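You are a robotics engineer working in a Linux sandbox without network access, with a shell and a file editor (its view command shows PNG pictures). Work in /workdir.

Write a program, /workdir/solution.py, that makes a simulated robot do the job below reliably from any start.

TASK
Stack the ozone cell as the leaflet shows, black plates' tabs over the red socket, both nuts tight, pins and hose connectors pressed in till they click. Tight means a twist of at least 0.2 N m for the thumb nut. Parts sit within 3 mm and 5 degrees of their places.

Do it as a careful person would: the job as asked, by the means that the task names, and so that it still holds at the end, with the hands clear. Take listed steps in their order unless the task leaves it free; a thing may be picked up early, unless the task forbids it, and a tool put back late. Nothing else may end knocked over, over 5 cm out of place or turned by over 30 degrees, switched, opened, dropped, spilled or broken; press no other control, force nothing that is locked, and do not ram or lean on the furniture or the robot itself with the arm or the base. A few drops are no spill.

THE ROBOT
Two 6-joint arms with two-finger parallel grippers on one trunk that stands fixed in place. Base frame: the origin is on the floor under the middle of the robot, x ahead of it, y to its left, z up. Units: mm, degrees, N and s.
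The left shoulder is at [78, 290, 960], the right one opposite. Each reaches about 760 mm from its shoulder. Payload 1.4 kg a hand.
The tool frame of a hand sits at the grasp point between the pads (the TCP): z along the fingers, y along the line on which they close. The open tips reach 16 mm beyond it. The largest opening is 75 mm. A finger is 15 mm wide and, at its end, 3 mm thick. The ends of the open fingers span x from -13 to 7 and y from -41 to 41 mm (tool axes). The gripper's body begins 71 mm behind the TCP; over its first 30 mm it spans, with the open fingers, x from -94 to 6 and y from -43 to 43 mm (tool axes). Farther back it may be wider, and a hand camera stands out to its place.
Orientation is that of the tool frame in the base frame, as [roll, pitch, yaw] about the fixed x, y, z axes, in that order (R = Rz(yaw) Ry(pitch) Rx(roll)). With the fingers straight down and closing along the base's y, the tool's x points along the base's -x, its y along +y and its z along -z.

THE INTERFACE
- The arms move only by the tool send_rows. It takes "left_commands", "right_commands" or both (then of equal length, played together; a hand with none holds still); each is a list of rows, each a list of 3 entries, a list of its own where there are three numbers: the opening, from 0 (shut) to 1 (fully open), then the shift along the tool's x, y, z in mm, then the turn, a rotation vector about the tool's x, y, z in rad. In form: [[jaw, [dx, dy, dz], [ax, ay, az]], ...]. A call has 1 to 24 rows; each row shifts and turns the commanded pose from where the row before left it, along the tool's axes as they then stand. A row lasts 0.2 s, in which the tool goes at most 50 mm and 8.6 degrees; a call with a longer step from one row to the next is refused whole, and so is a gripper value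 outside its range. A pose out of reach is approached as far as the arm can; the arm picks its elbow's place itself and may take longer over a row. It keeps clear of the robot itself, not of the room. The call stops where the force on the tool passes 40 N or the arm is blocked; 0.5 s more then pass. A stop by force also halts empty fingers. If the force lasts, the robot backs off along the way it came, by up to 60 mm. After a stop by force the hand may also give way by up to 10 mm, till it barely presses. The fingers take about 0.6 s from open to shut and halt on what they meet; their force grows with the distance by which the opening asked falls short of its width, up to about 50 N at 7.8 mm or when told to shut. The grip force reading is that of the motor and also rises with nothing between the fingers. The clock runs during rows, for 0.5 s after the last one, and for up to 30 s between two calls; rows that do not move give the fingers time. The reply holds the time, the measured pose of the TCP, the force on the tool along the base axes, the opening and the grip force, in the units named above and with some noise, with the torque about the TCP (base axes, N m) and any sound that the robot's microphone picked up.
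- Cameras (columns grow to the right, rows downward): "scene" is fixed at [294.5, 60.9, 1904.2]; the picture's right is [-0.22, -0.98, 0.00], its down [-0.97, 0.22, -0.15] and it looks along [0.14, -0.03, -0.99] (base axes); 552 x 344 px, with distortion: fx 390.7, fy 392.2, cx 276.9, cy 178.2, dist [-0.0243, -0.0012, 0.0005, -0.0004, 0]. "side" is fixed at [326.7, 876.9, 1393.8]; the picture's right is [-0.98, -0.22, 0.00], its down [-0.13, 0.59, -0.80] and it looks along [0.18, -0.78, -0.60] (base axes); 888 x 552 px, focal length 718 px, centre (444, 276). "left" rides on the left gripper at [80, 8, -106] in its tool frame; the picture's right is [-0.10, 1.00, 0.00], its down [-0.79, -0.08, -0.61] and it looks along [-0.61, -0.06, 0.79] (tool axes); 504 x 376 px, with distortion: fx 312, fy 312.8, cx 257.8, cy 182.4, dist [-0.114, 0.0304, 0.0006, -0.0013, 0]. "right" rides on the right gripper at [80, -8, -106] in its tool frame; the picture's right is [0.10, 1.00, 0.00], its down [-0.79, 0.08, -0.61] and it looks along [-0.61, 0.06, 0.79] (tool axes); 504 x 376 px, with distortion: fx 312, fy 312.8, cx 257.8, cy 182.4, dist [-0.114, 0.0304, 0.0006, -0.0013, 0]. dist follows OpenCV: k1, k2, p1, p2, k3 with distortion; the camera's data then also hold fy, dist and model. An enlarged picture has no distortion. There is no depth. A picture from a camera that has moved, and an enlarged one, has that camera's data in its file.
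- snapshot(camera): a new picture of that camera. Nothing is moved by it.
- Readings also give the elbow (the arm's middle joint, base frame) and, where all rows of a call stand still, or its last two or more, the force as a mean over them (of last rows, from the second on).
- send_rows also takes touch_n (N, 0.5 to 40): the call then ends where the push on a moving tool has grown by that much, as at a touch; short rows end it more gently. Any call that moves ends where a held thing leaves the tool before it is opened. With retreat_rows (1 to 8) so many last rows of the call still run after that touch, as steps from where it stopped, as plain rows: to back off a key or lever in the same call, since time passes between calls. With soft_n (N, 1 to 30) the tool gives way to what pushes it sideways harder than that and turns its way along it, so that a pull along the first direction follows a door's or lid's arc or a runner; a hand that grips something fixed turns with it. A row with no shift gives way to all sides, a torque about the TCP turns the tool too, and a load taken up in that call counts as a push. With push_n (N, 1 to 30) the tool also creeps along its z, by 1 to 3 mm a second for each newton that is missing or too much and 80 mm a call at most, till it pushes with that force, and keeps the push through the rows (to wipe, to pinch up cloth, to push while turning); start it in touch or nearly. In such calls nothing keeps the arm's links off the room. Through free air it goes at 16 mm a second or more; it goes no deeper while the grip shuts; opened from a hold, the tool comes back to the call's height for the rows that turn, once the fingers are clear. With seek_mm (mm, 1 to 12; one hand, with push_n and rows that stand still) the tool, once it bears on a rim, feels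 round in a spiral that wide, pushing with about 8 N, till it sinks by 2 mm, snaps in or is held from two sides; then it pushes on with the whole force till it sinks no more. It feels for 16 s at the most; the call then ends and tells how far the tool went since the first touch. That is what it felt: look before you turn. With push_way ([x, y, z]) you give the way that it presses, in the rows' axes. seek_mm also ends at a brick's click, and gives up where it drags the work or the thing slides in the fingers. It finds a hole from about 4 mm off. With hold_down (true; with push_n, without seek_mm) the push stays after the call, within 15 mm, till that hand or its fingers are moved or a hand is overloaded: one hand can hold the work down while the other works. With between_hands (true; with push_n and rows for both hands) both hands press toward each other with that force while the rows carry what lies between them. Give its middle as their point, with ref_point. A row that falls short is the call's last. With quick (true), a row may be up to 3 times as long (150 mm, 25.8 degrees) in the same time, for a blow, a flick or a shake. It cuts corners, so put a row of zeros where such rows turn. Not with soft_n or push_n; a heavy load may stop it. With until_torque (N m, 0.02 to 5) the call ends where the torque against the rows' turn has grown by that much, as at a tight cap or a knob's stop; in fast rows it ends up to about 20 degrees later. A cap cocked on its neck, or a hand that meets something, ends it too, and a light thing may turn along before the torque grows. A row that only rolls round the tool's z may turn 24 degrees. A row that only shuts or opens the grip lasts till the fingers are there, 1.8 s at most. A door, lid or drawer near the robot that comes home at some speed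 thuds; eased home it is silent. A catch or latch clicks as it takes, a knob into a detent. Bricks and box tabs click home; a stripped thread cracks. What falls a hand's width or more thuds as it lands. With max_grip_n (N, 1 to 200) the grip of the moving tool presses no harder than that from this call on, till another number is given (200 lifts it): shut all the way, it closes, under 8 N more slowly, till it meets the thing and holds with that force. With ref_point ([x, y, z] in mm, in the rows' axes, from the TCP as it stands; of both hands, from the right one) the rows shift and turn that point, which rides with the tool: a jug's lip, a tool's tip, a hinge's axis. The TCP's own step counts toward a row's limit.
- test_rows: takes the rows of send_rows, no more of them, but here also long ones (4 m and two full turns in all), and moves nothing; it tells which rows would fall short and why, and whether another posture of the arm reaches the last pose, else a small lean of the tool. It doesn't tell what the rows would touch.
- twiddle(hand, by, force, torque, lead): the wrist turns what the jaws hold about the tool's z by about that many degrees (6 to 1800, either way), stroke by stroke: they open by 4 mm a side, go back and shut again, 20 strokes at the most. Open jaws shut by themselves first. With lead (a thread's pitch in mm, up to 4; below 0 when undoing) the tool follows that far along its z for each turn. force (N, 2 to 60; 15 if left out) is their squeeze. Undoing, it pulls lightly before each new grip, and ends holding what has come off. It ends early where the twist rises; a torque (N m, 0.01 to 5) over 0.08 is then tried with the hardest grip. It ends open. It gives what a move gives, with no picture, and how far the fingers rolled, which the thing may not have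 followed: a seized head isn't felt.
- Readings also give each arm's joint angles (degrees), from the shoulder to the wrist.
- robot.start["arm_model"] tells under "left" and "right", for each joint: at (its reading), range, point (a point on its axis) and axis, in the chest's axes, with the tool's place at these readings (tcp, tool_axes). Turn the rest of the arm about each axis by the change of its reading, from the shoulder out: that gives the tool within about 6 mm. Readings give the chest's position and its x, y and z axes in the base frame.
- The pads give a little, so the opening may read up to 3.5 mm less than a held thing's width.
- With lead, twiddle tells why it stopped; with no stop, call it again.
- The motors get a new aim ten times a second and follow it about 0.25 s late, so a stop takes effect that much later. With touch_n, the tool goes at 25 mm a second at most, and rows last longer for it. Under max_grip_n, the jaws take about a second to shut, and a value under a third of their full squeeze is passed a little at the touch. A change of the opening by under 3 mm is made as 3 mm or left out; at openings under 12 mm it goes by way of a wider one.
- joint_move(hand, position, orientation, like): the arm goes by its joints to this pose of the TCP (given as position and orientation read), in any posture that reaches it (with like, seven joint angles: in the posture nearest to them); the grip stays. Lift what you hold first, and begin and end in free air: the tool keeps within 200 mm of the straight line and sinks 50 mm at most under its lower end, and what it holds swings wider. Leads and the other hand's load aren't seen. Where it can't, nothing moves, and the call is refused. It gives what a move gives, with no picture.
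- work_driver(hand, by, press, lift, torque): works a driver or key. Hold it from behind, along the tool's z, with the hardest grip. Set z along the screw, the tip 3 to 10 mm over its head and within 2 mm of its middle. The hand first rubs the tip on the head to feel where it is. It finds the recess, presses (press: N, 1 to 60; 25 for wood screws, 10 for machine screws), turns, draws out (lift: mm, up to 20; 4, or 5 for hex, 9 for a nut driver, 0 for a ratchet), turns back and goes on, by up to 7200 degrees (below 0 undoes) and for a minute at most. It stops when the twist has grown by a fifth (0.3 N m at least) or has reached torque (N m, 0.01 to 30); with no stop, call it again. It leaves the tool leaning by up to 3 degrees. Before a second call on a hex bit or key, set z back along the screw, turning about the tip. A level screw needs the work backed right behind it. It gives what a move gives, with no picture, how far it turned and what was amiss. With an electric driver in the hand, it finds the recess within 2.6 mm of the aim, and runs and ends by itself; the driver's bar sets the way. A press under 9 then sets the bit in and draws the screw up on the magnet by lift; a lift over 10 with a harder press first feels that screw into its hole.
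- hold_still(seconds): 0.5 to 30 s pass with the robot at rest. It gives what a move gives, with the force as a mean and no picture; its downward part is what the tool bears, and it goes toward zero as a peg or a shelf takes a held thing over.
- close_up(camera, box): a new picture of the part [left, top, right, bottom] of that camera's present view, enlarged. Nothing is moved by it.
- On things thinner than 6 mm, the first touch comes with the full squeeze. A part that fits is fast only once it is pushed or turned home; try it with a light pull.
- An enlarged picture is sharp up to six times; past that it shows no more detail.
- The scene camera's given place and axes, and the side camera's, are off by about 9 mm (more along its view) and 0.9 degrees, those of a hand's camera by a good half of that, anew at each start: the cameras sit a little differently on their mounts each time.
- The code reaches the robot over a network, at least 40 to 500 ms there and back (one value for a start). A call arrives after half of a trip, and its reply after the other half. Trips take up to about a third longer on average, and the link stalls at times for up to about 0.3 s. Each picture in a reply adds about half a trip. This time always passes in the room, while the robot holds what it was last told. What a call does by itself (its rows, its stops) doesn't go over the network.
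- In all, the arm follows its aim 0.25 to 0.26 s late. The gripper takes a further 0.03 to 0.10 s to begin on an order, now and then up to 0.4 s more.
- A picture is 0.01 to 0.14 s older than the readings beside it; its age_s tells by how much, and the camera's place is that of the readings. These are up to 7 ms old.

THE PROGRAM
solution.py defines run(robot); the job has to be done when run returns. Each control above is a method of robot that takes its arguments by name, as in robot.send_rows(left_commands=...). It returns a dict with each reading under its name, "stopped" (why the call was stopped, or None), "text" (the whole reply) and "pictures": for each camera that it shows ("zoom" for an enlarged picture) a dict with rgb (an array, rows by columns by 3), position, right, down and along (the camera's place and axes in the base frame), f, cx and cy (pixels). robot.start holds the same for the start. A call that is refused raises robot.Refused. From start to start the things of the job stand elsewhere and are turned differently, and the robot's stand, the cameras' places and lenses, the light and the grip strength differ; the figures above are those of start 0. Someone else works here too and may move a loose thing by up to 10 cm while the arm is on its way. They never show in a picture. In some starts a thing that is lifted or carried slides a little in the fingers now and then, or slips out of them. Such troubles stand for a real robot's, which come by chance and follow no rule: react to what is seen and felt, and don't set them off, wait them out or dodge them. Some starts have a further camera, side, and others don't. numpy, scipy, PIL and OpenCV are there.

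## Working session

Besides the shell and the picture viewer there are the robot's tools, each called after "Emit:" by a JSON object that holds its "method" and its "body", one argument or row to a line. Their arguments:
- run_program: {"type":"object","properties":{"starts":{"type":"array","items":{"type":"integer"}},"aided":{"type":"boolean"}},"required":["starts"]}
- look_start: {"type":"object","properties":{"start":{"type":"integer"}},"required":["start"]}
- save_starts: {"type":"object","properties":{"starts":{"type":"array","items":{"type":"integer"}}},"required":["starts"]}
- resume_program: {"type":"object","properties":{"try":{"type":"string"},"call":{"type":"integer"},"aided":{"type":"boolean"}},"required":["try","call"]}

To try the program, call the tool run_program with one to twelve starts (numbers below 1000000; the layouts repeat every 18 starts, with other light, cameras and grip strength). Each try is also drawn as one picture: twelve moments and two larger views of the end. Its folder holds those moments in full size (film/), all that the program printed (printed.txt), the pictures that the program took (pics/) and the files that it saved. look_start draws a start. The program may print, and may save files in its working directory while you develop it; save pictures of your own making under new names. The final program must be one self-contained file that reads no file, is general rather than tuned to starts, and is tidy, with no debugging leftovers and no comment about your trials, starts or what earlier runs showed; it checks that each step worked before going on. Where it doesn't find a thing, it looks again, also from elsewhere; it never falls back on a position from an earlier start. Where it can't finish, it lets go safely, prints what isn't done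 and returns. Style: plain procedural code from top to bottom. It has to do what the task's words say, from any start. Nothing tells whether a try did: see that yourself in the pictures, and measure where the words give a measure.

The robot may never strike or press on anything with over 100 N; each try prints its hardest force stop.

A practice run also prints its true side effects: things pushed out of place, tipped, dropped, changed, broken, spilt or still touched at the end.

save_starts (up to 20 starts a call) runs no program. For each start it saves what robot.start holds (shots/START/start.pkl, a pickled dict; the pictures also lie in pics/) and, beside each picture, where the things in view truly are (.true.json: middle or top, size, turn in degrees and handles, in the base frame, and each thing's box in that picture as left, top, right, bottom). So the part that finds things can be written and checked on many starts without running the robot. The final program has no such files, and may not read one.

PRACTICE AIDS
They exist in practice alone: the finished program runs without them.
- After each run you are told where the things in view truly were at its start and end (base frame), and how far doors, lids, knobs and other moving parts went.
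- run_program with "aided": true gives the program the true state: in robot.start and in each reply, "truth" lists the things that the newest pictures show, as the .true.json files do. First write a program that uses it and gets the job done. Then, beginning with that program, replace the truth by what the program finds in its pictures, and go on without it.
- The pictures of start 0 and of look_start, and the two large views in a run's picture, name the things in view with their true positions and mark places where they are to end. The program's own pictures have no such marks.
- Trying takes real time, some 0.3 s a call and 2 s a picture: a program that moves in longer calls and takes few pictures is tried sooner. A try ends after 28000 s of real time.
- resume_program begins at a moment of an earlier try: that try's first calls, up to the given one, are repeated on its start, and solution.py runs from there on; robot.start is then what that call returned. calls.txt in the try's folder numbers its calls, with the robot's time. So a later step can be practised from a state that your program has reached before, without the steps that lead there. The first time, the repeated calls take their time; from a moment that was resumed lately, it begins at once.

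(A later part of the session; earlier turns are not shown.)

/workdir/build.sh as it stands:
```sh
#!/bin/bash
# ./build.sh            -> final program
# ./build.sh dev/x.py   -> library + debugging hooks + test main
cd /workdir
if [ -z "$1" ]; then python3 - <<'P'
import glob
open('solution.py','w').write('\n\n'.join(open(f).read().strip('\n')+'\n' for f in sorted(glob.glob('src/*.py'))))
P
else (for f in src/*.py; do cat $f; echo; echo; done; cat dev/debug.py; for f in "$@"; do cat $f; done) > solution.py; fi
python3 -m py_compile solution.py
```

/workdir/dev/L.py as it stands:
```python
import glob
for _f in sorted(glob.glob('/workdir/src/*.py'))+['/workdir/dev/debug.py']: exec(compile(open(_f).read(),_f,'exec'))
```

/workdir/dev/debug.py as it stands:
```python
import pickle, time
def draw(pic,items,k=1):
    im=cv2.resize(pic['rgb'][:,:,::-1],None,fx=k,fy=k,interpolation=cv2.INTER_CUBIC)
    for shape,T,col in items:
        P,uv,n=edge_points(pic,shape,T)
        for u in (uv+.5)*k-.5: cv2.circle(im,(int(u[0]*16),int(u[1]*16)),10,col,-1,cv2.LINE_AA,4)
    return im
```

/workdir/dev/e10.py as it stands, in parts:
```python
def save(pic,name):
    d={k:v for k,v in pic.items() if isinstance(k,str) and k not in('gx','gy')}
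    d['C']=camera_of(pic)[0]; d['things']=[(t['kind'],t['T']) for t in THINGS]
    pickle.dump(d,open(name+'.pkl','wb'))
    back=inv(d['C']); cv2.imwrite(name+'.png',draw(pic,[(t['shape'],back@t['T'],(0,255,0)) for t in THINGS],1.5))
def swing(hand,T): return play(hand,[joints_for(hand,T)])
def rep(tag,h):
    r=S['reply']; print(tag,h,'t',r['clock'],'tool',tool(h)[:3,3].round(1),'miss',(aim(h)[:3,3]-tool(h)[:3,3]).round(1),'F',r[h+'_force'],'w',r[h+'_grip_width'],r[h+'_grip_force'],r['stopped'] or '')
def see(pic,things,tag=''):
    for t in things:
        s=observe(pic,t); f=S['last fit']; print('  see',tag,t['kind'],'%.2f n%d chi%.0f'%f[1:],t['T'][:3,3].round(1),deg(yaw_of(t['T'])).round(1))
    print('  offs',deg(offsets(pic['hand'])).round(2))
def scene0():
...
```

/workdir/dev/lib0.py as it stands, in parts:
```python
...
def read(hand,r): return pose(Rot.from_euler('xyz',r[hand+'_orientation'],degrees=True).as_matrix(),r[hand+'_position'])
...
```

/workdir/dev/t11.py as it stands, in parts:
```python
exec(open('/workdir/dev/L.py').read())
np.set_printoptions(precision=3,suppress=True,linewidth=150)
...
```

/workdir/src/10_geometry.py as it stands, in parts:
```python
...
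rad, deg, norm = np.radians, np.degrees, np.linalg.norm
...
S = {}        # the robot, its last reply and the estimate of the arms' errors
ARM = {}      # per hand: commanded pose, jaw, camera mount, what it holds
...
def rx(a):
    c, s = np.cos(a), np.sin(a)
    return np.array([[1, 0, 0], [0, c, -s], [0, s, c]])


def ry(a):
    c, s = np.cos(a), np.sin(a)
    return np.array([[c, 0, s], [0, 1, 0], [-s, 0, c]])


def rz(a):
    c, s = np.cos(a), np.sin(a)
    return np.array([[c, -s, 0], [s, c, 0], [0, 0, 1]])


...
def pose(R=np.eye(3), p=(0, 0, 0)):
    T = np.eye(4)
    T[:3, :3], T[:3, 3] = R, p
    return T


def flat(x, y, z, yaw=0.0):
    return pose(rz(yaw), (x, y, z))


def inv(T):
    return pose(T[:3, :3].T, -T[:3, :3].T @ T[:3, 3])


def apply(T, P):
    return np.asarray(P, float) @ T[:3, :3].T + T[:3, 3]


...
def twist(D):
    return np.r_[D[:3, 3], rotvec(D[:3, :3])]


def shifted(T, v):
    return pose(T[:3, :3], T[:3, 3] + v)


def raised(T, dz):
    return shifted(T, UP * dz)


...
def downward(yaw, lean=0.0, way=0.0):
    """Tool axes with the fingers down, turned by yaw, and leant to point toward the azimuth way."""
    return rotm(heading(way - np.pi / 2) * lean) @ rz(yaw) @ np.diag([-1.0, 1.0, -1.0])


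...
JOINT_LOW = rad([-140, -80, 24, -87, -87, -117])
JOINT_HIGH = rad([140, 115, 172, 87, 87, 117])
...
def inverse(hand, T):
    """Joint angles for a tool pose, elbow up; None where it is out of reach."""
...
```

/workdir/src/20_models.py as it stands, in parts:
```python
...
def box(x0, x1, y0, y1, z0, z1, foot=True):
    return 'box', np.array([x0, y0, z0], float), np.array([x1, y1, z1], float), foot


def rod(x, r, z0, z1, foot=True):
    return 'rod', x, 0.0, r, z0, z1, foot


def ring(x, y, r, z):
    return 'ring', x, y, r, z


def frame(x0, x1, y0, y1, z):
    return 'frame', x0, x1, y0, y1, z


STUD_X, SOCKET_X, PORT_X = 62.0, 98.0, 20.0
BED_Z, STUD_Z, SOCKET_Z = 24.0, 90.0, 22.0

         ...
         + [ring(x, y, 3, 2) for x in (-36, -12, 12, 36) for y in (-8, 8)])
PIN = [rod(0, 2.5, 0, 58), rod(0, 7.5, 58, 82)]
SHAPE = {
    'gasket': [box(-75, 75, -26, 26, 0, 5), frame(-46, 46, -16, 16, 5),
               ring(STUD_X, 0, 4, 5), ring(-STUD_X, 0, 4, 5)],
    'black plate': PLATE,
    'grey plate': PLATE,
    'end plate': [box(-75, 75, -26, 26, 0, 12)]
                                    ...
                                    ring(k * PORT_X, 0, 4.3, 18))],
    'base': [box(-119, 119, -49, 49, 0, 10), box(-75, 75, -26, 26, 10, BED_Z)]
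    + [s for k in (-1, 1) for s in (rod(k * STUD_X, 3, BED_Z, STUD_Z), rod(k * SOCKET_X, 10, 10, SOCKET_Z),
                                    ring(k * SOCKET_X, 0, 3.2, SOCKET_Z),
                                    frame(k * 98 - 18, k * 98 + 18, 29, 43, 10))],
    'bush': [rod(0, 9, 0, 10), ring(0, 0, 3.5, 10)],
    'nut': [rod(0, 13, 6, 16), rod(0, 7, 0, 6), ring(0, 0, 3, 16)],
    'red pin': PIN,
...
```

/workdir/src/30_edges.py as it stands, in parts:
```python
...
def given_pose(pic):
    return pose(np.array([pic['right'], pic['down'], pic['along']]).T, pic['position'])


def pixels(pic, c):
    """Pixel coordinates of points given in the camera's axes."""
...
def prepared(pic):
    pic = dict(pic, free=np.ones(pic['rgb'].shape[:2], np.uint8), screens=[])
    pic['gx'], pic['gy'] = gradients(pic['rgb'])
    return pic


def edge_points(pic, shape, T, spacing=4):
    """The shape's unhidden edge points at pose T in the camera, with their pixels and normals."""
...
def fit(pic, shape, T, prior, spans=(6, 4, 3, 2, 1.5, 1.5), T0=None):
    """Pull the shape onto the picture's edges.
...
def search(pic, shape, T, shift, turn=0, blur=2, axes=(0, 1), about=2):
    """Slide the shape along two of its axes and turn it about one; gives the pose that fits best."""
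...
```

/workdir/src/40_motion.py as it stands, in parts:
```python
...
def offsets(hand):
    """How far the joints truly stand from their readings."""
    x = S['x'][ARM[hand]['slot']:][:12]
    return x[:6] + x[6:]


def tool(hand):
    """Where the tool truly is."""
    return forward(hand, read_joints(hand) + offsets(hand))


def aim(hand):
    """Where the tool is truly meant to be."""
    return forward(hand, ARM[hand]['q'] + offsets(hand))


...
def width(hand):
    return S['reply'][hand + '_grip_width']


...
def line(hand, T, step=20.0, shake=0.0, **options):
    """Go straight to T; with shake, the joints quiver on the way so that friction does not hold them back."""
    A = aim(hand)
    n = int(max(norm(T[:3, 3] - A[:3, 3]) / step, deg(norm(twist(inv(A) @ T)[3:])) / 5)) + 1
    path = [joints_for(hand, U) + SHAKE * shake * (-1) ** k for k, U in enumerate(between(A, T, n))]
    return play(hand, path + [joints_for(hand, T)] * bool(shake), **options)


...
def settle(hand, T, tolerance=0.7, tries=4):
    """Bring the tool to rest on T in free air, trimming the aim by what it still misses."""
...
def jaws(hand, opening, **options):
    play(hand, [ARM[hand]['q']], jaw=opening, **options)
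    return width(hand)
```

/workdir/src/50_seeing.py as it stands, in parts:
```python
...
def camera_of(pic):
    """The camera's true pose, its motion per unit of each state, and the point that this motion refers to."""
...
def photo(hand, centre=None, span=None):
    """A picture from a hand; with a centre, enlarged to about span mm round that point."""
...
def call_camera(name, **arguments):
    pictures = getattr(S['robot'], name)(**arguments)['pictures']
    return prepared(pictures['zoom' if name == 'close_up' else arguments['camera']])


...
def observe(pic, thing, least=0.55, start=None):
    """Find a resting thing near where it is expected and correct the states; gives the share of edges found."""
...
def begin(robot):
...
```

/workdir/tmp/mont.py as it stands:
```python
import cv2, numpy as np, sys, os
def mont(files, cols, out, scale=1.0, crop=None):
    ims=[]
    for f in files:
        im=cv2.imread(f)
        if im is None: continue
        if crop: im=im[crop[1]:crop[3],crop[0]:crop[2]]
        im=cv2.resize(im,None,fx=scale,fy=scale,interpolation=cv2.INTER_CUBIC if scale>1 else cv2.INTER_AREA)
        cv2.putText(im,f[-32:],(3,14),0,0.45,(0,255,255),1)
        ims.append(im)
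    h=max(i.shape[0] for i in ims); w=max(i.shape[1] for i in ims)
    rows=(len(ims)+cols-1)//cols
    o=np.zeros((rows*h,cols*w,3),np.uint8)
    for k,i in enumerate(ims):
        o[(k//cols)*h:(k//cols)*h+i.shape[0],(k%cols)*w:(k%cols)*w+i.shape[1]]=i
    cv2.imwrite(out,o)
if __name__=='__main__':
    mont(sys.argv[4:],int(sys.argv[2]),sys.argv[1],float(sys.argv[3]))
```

View /workdir/tmp/m1.png

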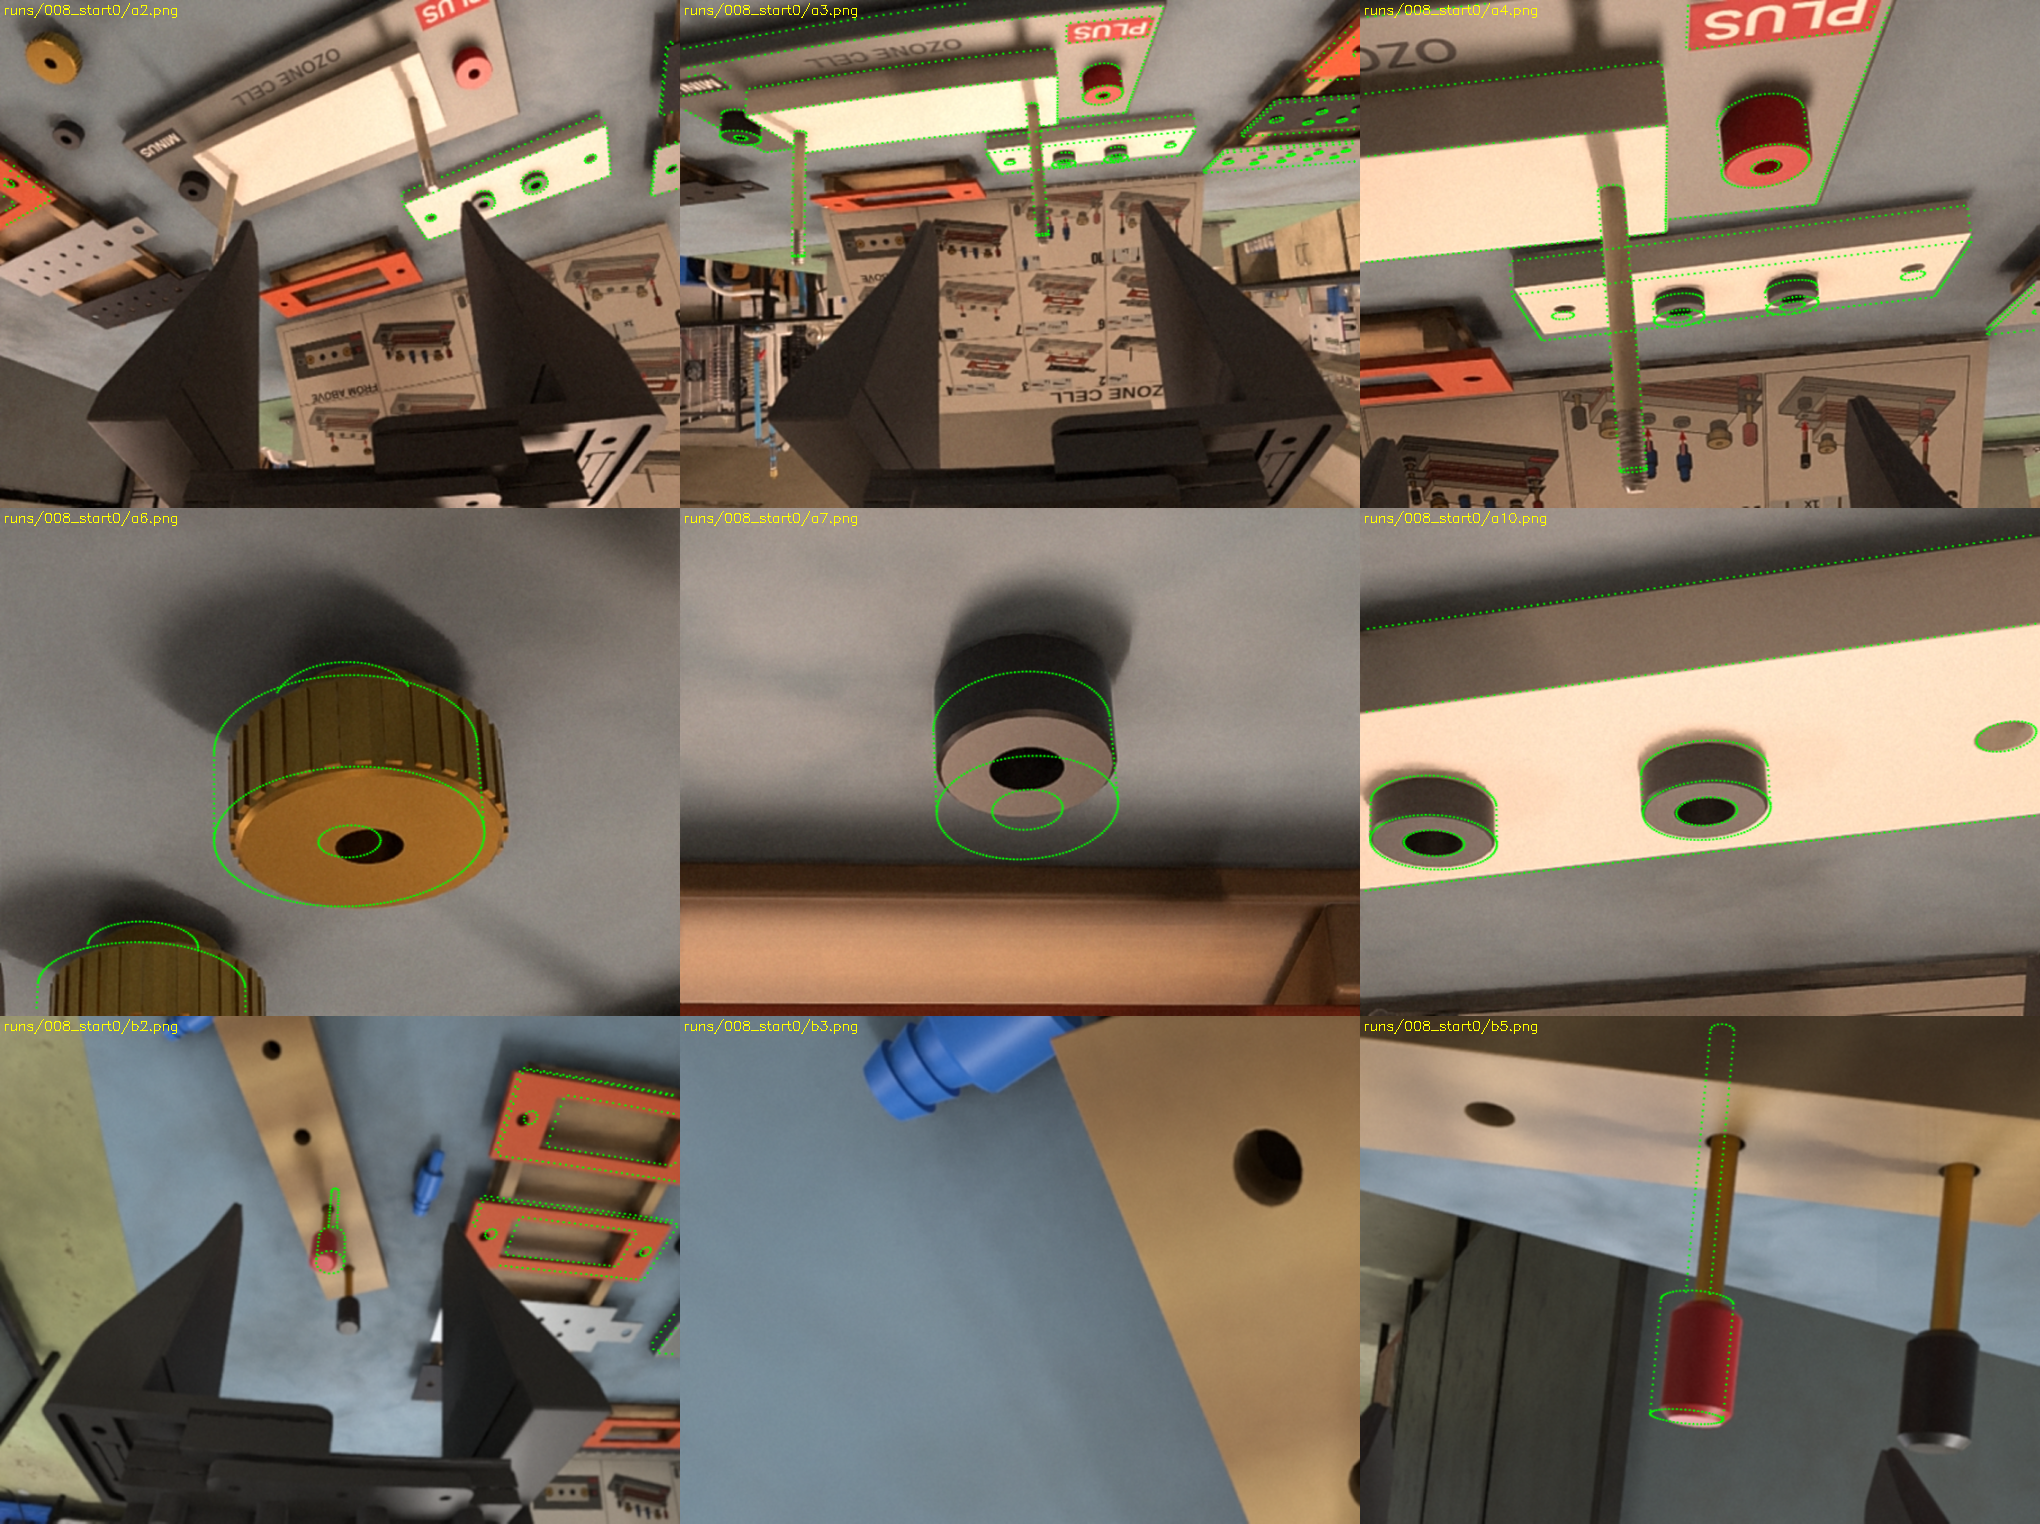

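```bash
cd /workdir && cat > dev/dims.py <<'E'
exec(open('/workdir/dev/L.py').read())
import json
np.set_printoptions(precision=2,suppress=True,linewidth=170)
def load(n):
    d=pickle.load(open(n+'.pkl','rb')); p=prepared(d); p['free']=d['free']; return p
def loadj(n):
    d=json.load(open(n+'.json')); d={k:np.array(v) if isinstance(v,list) else v for k,v in d.items()}; d['rgb']=cv2.imread(n+'.png')[:,:,::-1].copy(); p=prepared(d); p['C']=given_pose(p); return p
def score(p,shape,T):
    P,uv,n=edge_points(p,shape,T,2)
    if len(P)==0: return 0
    gx=cv2.remap(p['gx'],uv[:,:1].astype(np.float32),uv[:,1:].astype(np.float32),cv2.INTER_CUBIC)[:,0]; gy=cv2.remap(p['gy'],uv[:,:1].astype(np.float32),uv[:,1:].astype(np.float32),cv2.INTER_CUBIC)[:,0]
    return np.sqrt(norm(gx*n[:,:1]+gy*n[:,1:],axis=1)).mean()
def tune(pics,Ts,make,th,prior,rounds=3,rng=1.5):
    for r in range(rounds):
        for i,p in enumerate(pics): Ts[i]=fit(p,make(th),Ts[i],prior)[0]
        for k in th:
            vs=th[k]+np.arange(-rng,rng+.01,rng/8)
            sc=[sum(score(p,make(dict(th,**{k:v})),T) for p,T in zip(pics,Ts)) for v in vs]
            th[k]=float(vs[int(np.argmax(sc))])
        rng*=0.6
    print({k:round(v,1) for k,v in th.items()})
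    return th
E
cat > dev/t12.py <<'E'
exec(open('/workdir/dev/dims.py').read())
R='runs/008_start0/'
pics=[load(R+n) for n in ('a2','a3','a4','a5')]+[loadj('runs/002_start0/pics/007_zoom')]
B=flat(553.2,90,740,rad(90))
def make(t):
    return [box(-t['L'],t['L'],-t['W'],t['W'],0,t['h']),box(-75,75,-26,26,t['h'],t['bed'])]+[s for k in (-1,1) for s in (rod(k*62,t['sr'],t['bed'],t['sz']),rod(k*t['kx'],t['kr'],t['h'],t['kz']),ring(k*t['kx'],0,t['kh'],t['kz']),frame(k*t['lx']-t['lw'],k*t['lx']+t['lw'],t['l0'],t['l1'],t['h']))]
th=dict(L=119,W=49,h=10,bed=24,sr=3,sz=93,kx=98,kr=10,kz=22,kh=3.2,lx=98,lw=18,l0=29,l1=43)
Ts=[inv(p['C'])@B for p in pics]; Ts[-1]=search(pics[-1],make(th),Ts[-1],30,2,blur=4)[0]
th=tune(pics,Ts,make,th,[8,8,8,.02,.02,.02],4,2)
ims=[draw(p,[(make(th),T,(0,255,0))],k) for p,T,k in zip(pics[2::2],Ts[2::2],(2,1.3))]
cv2.imwrite('tmp/d1.png',ims[0]); cv2.imwrite('tmp/d2.png',ims[1])
p=load(R+'a6'); mk=lambda t:[rod(0,t['R'],t['z'],16),rod(0,t['r'],0,t['z']),ring(0,0,t['h'],16)]; th=dict(R=13,z=6,r=7,h=3.2)
Ts=[search(p,mk(th),inv(p['C'])@flat(413,33,740),6,blur=3)[0]]; tune([p],Ts,mk,th,[3,3,.5,.005,.005,.01],3,1); cv2.imwrite('tmp/d3.png',draw(p,[(mk(th),Ts[0],(0,255,0))],1.3))
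p=load(R+'a7'); mk=lambda t:[rod(0,9,0,t['z']),ring(0,0,t['h'],10),ring(0,0,t['r'],10)]; th=dict(z=9.4,r=8.4,h=3.6)
Ts=[search(p,mk(th),inv(p['C'])@flat(380,376,740),10,blur=3)[0]]; tune([p],Ts,mk,th,[3,3,.5,.005,.005,.01],3,.8); cv2.imwrite('tmp/d4.png',draw(p,[(mk(th),Ts[0],(0,255,0))],1.3))
E
python3 dev/t12.py; python3 tmp/mont.py tmp/m1.png 2 0.9 tmp/d[1-4].png
```

```text
{'L': 119.0, 'W': 50.0, 'h': 10.3, 'bed': 24.0, 'sr': 2.9, 'sz': 94.2, 'kx': 98.5, 'kr': 9.9, 'kz': 22.0, 'kh': 3.1, 'lx': 98.5, 'lw': 18.1, 'l0': 29.2, 'l1': 43.0}
{'R': 13.0, 'z': 5.9, 'r': 7.0, 'h': 2.7}
{'z': 9.5, 'r': 8.4, 'h': 3.6}
```

View /workdir/tmp/m1.png

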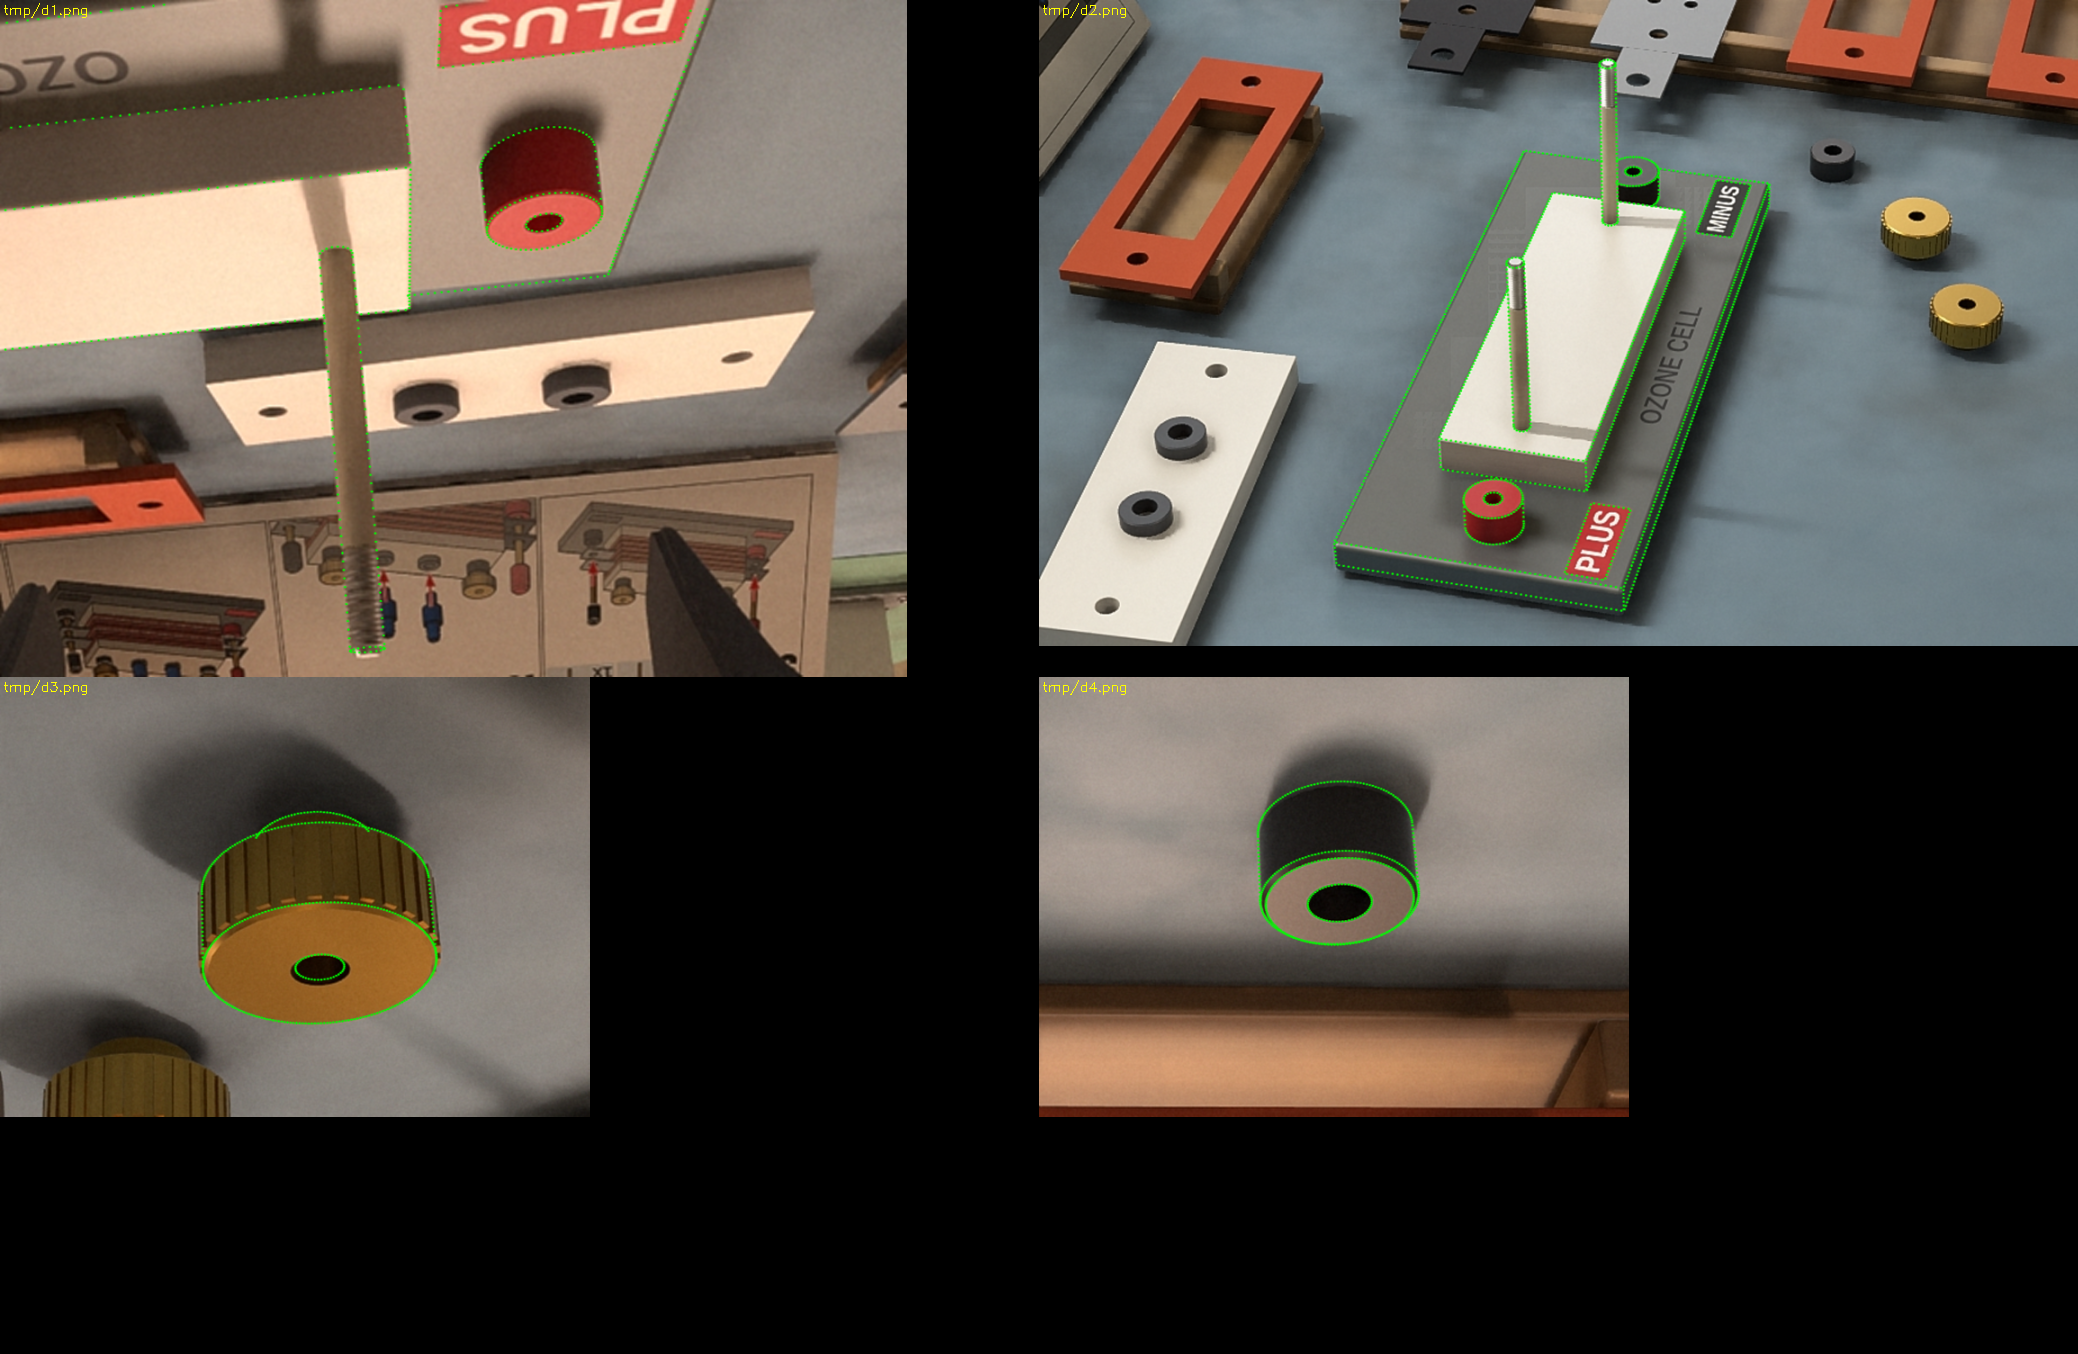

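```bash
cd /workdir && python3 - <<'E'
s=open('src/20_models.py').read()
s=s.replace("STUD_X, SOCKET_X, PORT_X = 62.0, 98.0, 20.0","STUD_X, SOCKET_X, PORT_X = 62.0, 98.5, 20.0")
s=s.replace("BED_Z, STUD_Z, SOCKET_Z = 24.0, 90.0, 22.0","BED_Z, STUD_Z, SOCKET_Z = 24.0, 94.5, 22.0")
s=s.replace("box(-119, 119, -49, 49, 0, 10)","box(-119.4, 119.4, -49.7, 49.7, 0, 10)")
s=s.replace("frame(k * 98 - 18, k * 98 + 18, 29, 43, 10))","frame(k * SOCKET_X - 18, k * SOCKET_X + 18, 29, 43, 10.2))")
s=s.replace("'bush': [rod(0, 9, 0, 10), ring(0, 0, 3.5, 10)]","'bush': [rod(0, 8.8, 0, 9.9), ring(0, 0, 3.6, 10)]")
s=s.replace("ring(0, 0, 3, 16)]","ring(0, 0, 3.2, 16)]")
s=s.replace("PIN = [rod(0, 2.5, 0, 58), rod(0, 7.5, 58, 82)]","PIN = [rod(0, 3, 0, 58), rod(0, 7.5, 59.5, 81)]")
open('src/20_models.py','w').write(s)
E
cat >> dev/e10.py <<'E'
def margin(hand,T):
    q=inverse(hand,T)
    if q is None: return -1
    q=q-offsets(hand); return deg(min((q-JOINT_LOW).min(),(JOINT_HIGH-q).min()))
def flatgrip(x,lean,cant,flip,depth=8):
    R=rx(rad(cant))@rz(flip*np.pi)@np.diag([-1.,1,-1])@ry(rad(-lean))
    tips=np.array([[6,s*30,16] for s in(-1,1)]+[[-8.7,s*30,16.8] for s in(-1,1)])@R.T
    return pose(R,(x,0,-depth-tips[:,2].min()))
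def measure(pic,thing,prior=(2,1,2,.03,.06,.02)):
    h=pic['hand']; M=ARM[h]['mount']; pic['screens']=[]
    T,share,n,H=fit(pic,thing['shape'],inv(M)@thing['grip'],np.array(prior))
    d=twist(inv(thing['grip'])@M@T); print('  held %.2f n%d'%(share,n),d[:3],deg(d[3:]))
    if share>0.5: thing['grip']=M@T
    thing['T']=tool(h)@thing['grip']
    return share
def calib_left():
    h='left'
    swing(h,pose(downward(rad(0)),(440,370,880))); p=photo(h); 
    T=inv(camera_of(p)[0]); comp=[('part',t['shape'],inv(g1['T'])@t['T']) for t in (g1,g2,b3)]
    U,sc=search(p,comp,T@g1['T'],35,8,blur=3); U,sh,n,H=fit(p,comp,U,[20,20,20,.1,.1,.1]); observe(p,g1,start=U); see(p,[g2,b3])
def pick(h,t,G,opening,name,force=200):
    swing(h,raised(t['T']@G,70)); jaws(h,opening); line(h,raised(t['T']@G,25)); p=photo(h); see(p,[t])
    settle(h,raised(t['T']@G,18),1.2); line(h,t['T']@G,3,0.8); rep('down',h)
    jaws(h,0,max_grip_n=force); rep('shut',h)
    t['grip']=inv(tool(h))@t['T']; t['state']='held'; ARM[h]['held']=t
    line(h,raised(aim(h),50)); p=photo(h); measure(p,t); measure(p,t); save(p,name)
def release(h,t,opening):
    jaws(h,opening); t['T']=tool(h)@t['grip']; t['state']='set'; ARM[h]['held']=None
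def side(name,P,half=70):
    sd=S['robot'].start['pictures']['side']; u,v=pixels(sd,apply(inv(given_pose(sd)),np.array(P,float)))
    p=call_camera('close_up',camera='side',box=[int(u-half*1.6),int(v-half),int(u+half*1.6),int(v+half)]); cv2.imwrite(name+'.png',p['rgb'][:,:,::-1])
E
cat > dev/e12.py <<'E'
def run(robot):
    begin(robot); scene0(); h='left'; base['T']=flat(553,90,740,rad(90))
    calib_left()
    best=[]
    for lean in range(-30,41,5):
      for flip in (0,1):
        for x in (-30,-15,0,15,30):
          for cant in (-5,0,5):
            G=flatgrip(x,lean,cant,flip)
            m=min(margin(h,raised(g1['T']@G,70)),margin(h,g1['T']@G),margin(h,raised(base['T'],112)@G))
            if m>0: best.append((abs(lean)+abs(x)/2+2*abs(cant)+3*max(0,8-m),lean,flip,x,cant,round(m,1)))
    best.sort(); print(best[:5]); _,lean,flip,x,cant,_=best[0]; G=flatgrip(x,lean,cant,flip)
    pick(h,g1,G,66,'a0')
    goal=lambda z:raised(base['T'],z)@inv(g1['grip'])
    line(h,raised(aim(h),60)); swing(h,shifted(goal(115),[-60,0,0])); p=photo(h); measure(p,g1); see(p,[base]); save(p,'a1')
    line(h,goal(103)); 
    for k in range(2):
        settle(h,goal(101)); rep('settled',h); p=photo(h); measure(p,g1); see(p,[base]); print('rel',twist(inv(base['T'])@g1['T']))
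    save(p,'a2'); side('s0',[553,90,830])
    settle(h,goal(101),0.5); rep('settled',h)
    line(h,goal(84),1,0.8); rep('down',h); side('s1',[553,90,830]); p=photo(h); measure(p,g1); see(p,[base]); print('rel',twist(inv(base['T'])@g1['T'])); save(p,'a3')
E
./build.sh dev/e10.py dev/e12.py
```

```text
(no output)
```

Emit:
{"method": "run_program", "body": {
  "starts": [0]
}}

```text
start 0: the program ran to its end; ended at 85 s after 35 calls; force stops 0; side effects: cell gasket is still touched; picture: runs/009_start0/film.png
truly, at the start (base frame, mm): cell gasket middle [444.0, 368.0, 759.0], turned -89.0 degrees; anode plate middle [610.0, 387.0, 758.0], turned -89.0 degrees; cell gasket middle [527.0, 369.0, 759.0], turned -89.0 degrees; cathode plate middle [693.0, 388.0, 758.0], turned -89.0 degrees; cell gasket middle [400.0, -180.0, 759.0], turned -90.0 degrees; anode plate middle [649.0, -163.0, 758.0], turned -90.0 degrees; cell gasket middle [483.0, -180.0, 759.0], turned -90.0 degrees; cathode plate middle [566.0, -163.0, 758.0], turned -90.0 degrees; cell gasket middle [717.0, 22.0, 759.0], turned -90.0 degrees; end plate middle [667.0, 190.0, 749.0], turned 94.0 degrees; spacer bush middle [481.0, -63.0, 745.0], turned 43.0 degrees; spacer bush middle [380.0, 376.0, 745.0], turned -109.0 degrees; thumb nut middle [440.0, -18.0, 748.0], turned 90.0 degrees; hose connector middle [364.0, -434.0, 748.0], turned -147.0 degrees; red terminal pin middle [471.0, -353.0, 787.0], turned -158.0 degrees; thumb nut middle [413.0, 33.0, 748.0], turned 88.0 degrees
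truly, at the end (base frame, mm): cell gasket middle [549.0, 91.0, 823.0], turned -90.0 degrees; anode plate middle [610.0, 387.0, 758.0], turned -89.0 degrees; cell gasket middle [527.0, 369.0, 759.0], turned -89.0 degrees; cathode plate middle [693.0, 388.0, 758.0], turned -89.0 degrees; cell gasket middle [400.0, -180.0, 759.0], turned -90.0 degrees; anode plate middle [649.0, -163.0, 758.0], turned -90.0 degrees; cell gasket middle [483.0, -180.0, 759.0], turned -90.0 degrees; cathode plate middle [566.0, -163.0, 758.0], turned -90.0 degrees; cell gasket middle [717.0, 22.0, 759.0], turned -90.0 degrees; end plate middle [667.0, 190.0, 749.0], turned 94.0 degrees; spacer bush middle [481.0, -63.0, 745.0], turned 43.0 degrees; spacer bush middle [380.0, 376.0, 745.0], turned -109.0 degrees; thumb nut middle [440.0, -18.0, 748.0], turned 90.0 degrees; hose connector middle [364.0, -434.0, 748.0], turned -147.0 degrees; red terminal pin middle [471.0, -353.0, 787.0], turned -158.0 degrees; thumb nut middle [413.0, 33.0, 748.0], turned 88.0 degrees
  see  gasket 0.97 n192 chi2 [527.  369.  756.9] 91.0
  see  black plate 0.64 n251 chi1 [610.  370.  756.9] 91.1
  offs [ 0.8  -1.87  2.22 -2.27  0.36 -1.92]
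[(10.0, 0, 0, 0, -5, np.float64(9.9)), (np.float64(10.664038108497515), -10, 0, 0, 0, np.float64(7.8)), (15.0, -15, 0, 0, 0, np.float64(12.6)), (15.0, -5, 0, 0, -5, np.float64(11.4)), (17.5, -10, 0, 15, 0, np.float64(9.2))]
  see  gasket 0.98 n297 chi0 [444.3 368.  757.1] 90.8
  offs [ 0.61 -1.82  2.13 -2.34  0.4  -1.99]
down left t 22.5 tool [443.8 366.7 768.4] miss [0.5 1.3 0. ] F [-0.2, -0.3, 0.0] w 66.0 0.1 
shut left t 24.1 tool [444.5 366.6 769. ] miss [-0.2  1.4 -0.5] F [-0.9, 0.3, 0.1] w 36.8 48.5 
  held 0.31 n253 [-1.    0.94  1.19] [0.93 0.18 1.08]
  held 0.31 n253 [-1.    0.94  1.19] [0.93 0.18 1.08]
  held 0.28 n245 [-0.45  1.72  0.38] [ 0.37 -0.39 -0.01]
  see  base 0.80 n179 chi3 [559.1  94.4 740. ] 90.3
  offs [ 0.51 -2.09  2.22 -2.56  0.14 -1.94]
settled left t 47.0 tool [560.5  92.8 855.2] miss [-0.3  0.  -0.7] F [-0.7, 0.0, 0.8] w 36.8 48.7 
  held 0.37 n252 [-0.46  1.07  0.39] [-0.04 -0.2   0.89]
  see  base 0.94 n52 chi2 [557.2  94.  740. ] 90.2
  offs [ 0.63 -2.2   2.42 -3.01  0.09 -2.12]
rel [  0.55  -2.48 102.51  -0.01   0.     0.01]
settled left t 63.4 tool [556.6  92.  848.8] miss [0.3 0.2 1.2] F [4.0, -1.1, -0.4] w 51.0 50.0 
  held 0.71 n321 [-0.15 -1.11 -0.04] [-0.45  0.03  0.29]
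  see  base 1.00 n39 chi0 [557.2  94.  740. ] 90.2
  offs [ 0.62 -2.19  2.43 -2.99  0.09 -2.11]
rel [-0.69  0.14 96.84 -0.01 -0.01  0.  ]
settled left t 80.0 tool [554.2  92.9 855.6] miss [ 0.7 -0.1 -0.8] F [2.8, -0.6, 0.0] w 51.0 50.1 
down left t 84.6 tool [556.6  91.9 837.5] miss [-0.2  0.8 -1.6] F [-2.3, 0.0, 0.6] w 51.0 50.2 
  held 0.85 n317 [-0.51 -0.05  1.03] [-0.48  0.51  0.12]
  see  base 0.65 n68 chi0 [557.2  93.8 740. ] 90.2
  offs [ 0.66 -2.18  2.42 -2.96  0.09 -2.08]
rel [-1.14  0.08 86.53 -0.01  0.01 -0.  ]
```

```bash
cd /workdir && R=runs/009_start0; python3 tmp/mont.py tmp/m1.png 3 0.75 $R/a{0,1,2,3}.png $R/s{0,1}.png
```

```text
(no output)
```

View /workdir/tmp/m1.png

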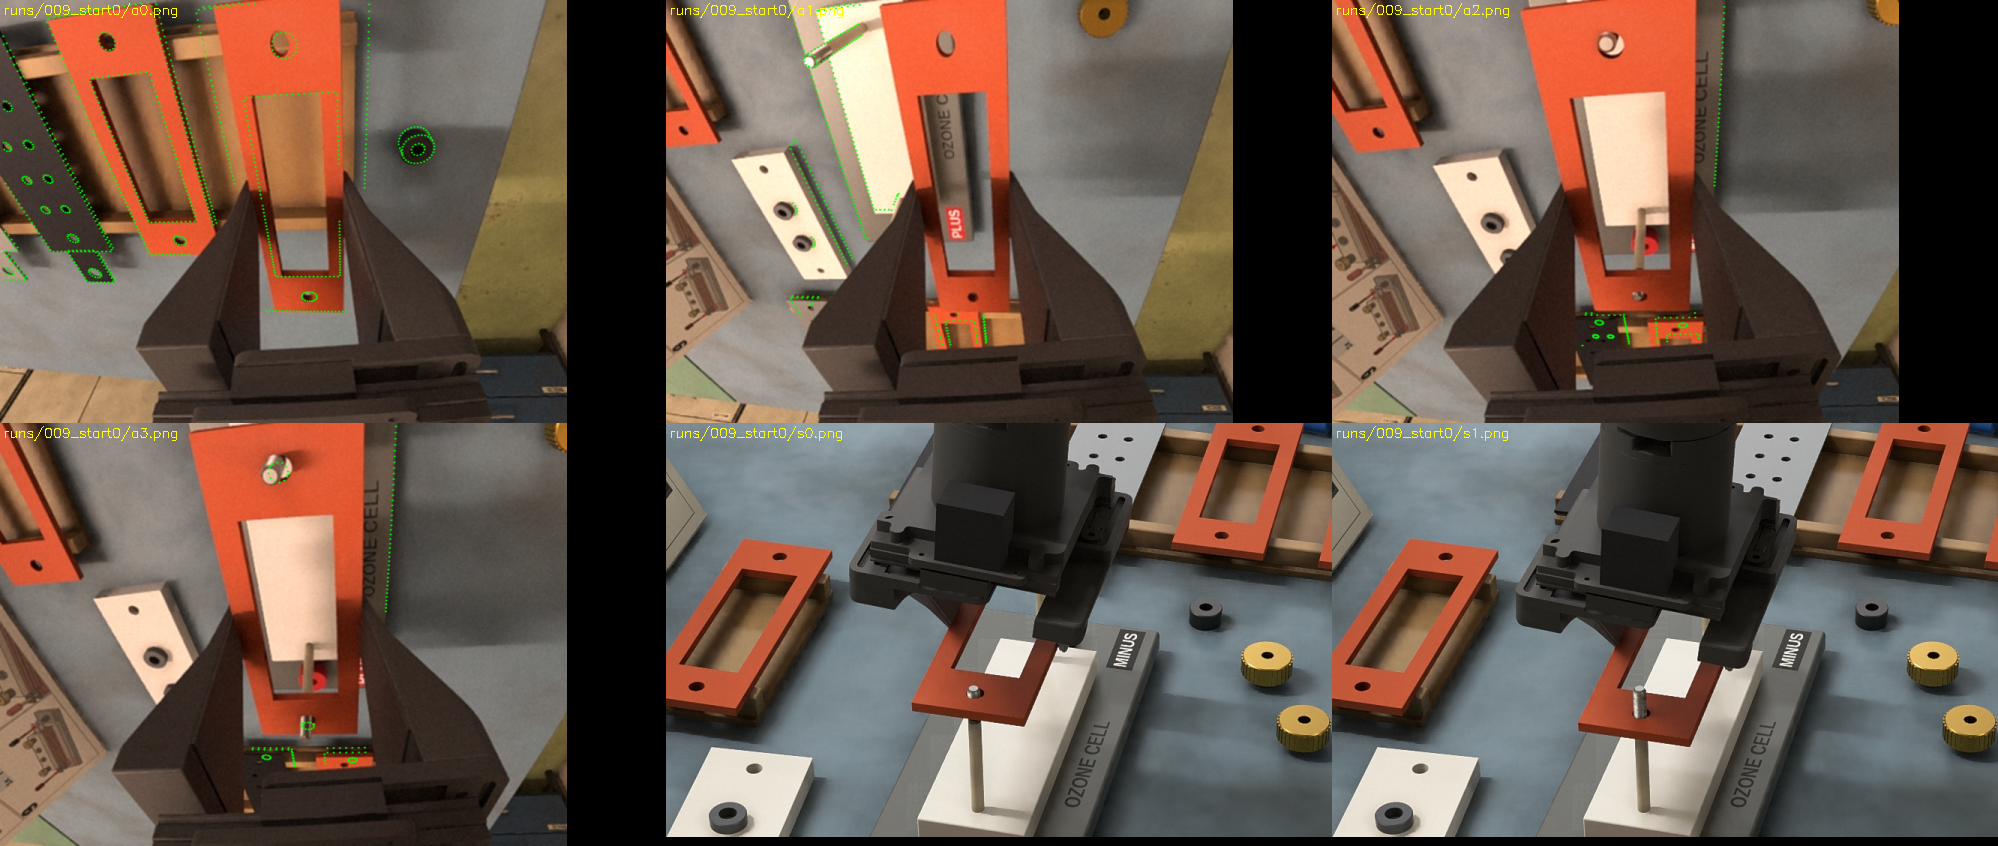

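```bash
cd /workdir && cat >> dev/e10.py <<'E'
def squeezed(kind,w):
    k=min(1,(w+1)/52)
    if kind!='gasket': return SHAPE[kind]
    return [box(-75,75,-26*k,26*k,0,5),frame(-46,46,-16*k,16*k,5),ring(62,0,2+2*k,5),ring(-62,0,2+2*k,5)]
def choose(h,t,target,cants=(-5,0,5),leans=range(-30,41,5),xs=(-30,-15,0,15,30),depth=8):
    best=[]
    for lean in leans:
      for flip in (0,1):
        for x in xs:
          for cant in cants:
            G=flatgrip(x,lean,cant,flip,depth)
            m=min(margin(h,raised(t['T']@G,70)),margin(h,t['T']@G),margin(h,raised(target,112)@G))
            if m>0: best.append((abs(lean)+abs(x)/2+2*abs(cant)+3*max(0,8-m),lean,flip,x,cant,round(m,1)))
    best.sort(); print(best[:2]); _,lean,flip,x,cant,_=best[0]; return flatgrip(x,lean,cant,flip,depth)
def see_base(h):
    swing(h,pose(downward(rad(-20),rad(15),rad(-20)),(500,130,900))); p=photo(h); see(p,[ep,base])
    swing(h,pose(downward(rad(70),rad(15),rad(-20)),(520,110,880))); p=photo(h); see(p,[base,ep])
def capture(h,t,offs,shake=0.8,step=1,hi=101,lo=83):
    out=[]
    for dx,dy,da in offs:
        goal=lambda z:base['T']@flat(dx,dy,z,rad(da))@inv(t['grip'])
        settle(h,goal(hi),0.6); line(h,goal(lo),step,shake)
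        r=twist(inv(base['T'])@tool(h)@t['grip']); out.append('(%g,%g,%g)->%s %.1f,%.1f,%.1f w%.0f'%(dx,dy,da,'IN' if r[2]<lo+4 else 'no',*r[:3],width(h)))
        line(h,raised(base['T'],hi+4)@inv(t['grip']) if r[2]<lo+4 else goal(hi+4),3,0.8)
    print(shake,step,' | '.join(out))
E
cat > dev/e12.py <<'E'
def run(robot):
    begin(robot); scene0(); h='left'; base['T']=flat(551,90,740,rad(90))
    calib_left(); see_base(h)
    G=choose(h,g1,base['T'],cants=(0,))
    pick(h,g1,G,66,'a0',12); g1['shape']=squeezed('gasket',width(h))
    goal=lambda z:raised(base['T'],z)@inv(g1['grip'])
    line(h,raised(aim(h),60)); swing(h,shifted(goal(110),[-75,0,0])); settle(h,shifted(goal(105),[-75,0,0])); p=photo(h); measure(p,g1); see(p,[base]); save(p,'a1')
    line(h,goal(105)); settle(h,goal(101),0.5); rep('settled',h); p=photo(h); measure(p,g1); save(p,'a2'); side('s0',[553,90,830])
    line(h,goal(83),1,0.8); rep('down',h); side('s1',[553,90,830]); p=photo(h); measure(p,g1); print('rel',twist(inv(base['T'])@g1['T'])); save(p,'a3')
    line(h,goal(105),3,0.8)
    offs=[(d,0,0) for d in (-4,-3,-2,2,3,4)]+[(0,d,0) for d in (-4,-3,-2,2,3,4)]+[(0,0,a) for a in (-3,-2,2,3)]
    capture(h,g1,offs); p=photo(h); measure(p,g1)
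    capture(h,g1,offs,0,3); p=photo(h); measure(p,g1); save(p,'a4')
    capture(h,g1,offs,1.3,0.8); p=photo(h); measure(p,g1); save(p,'a5')
E
./build.sh dev/e10.py dev/e12.py
```

```text
(no output)
```

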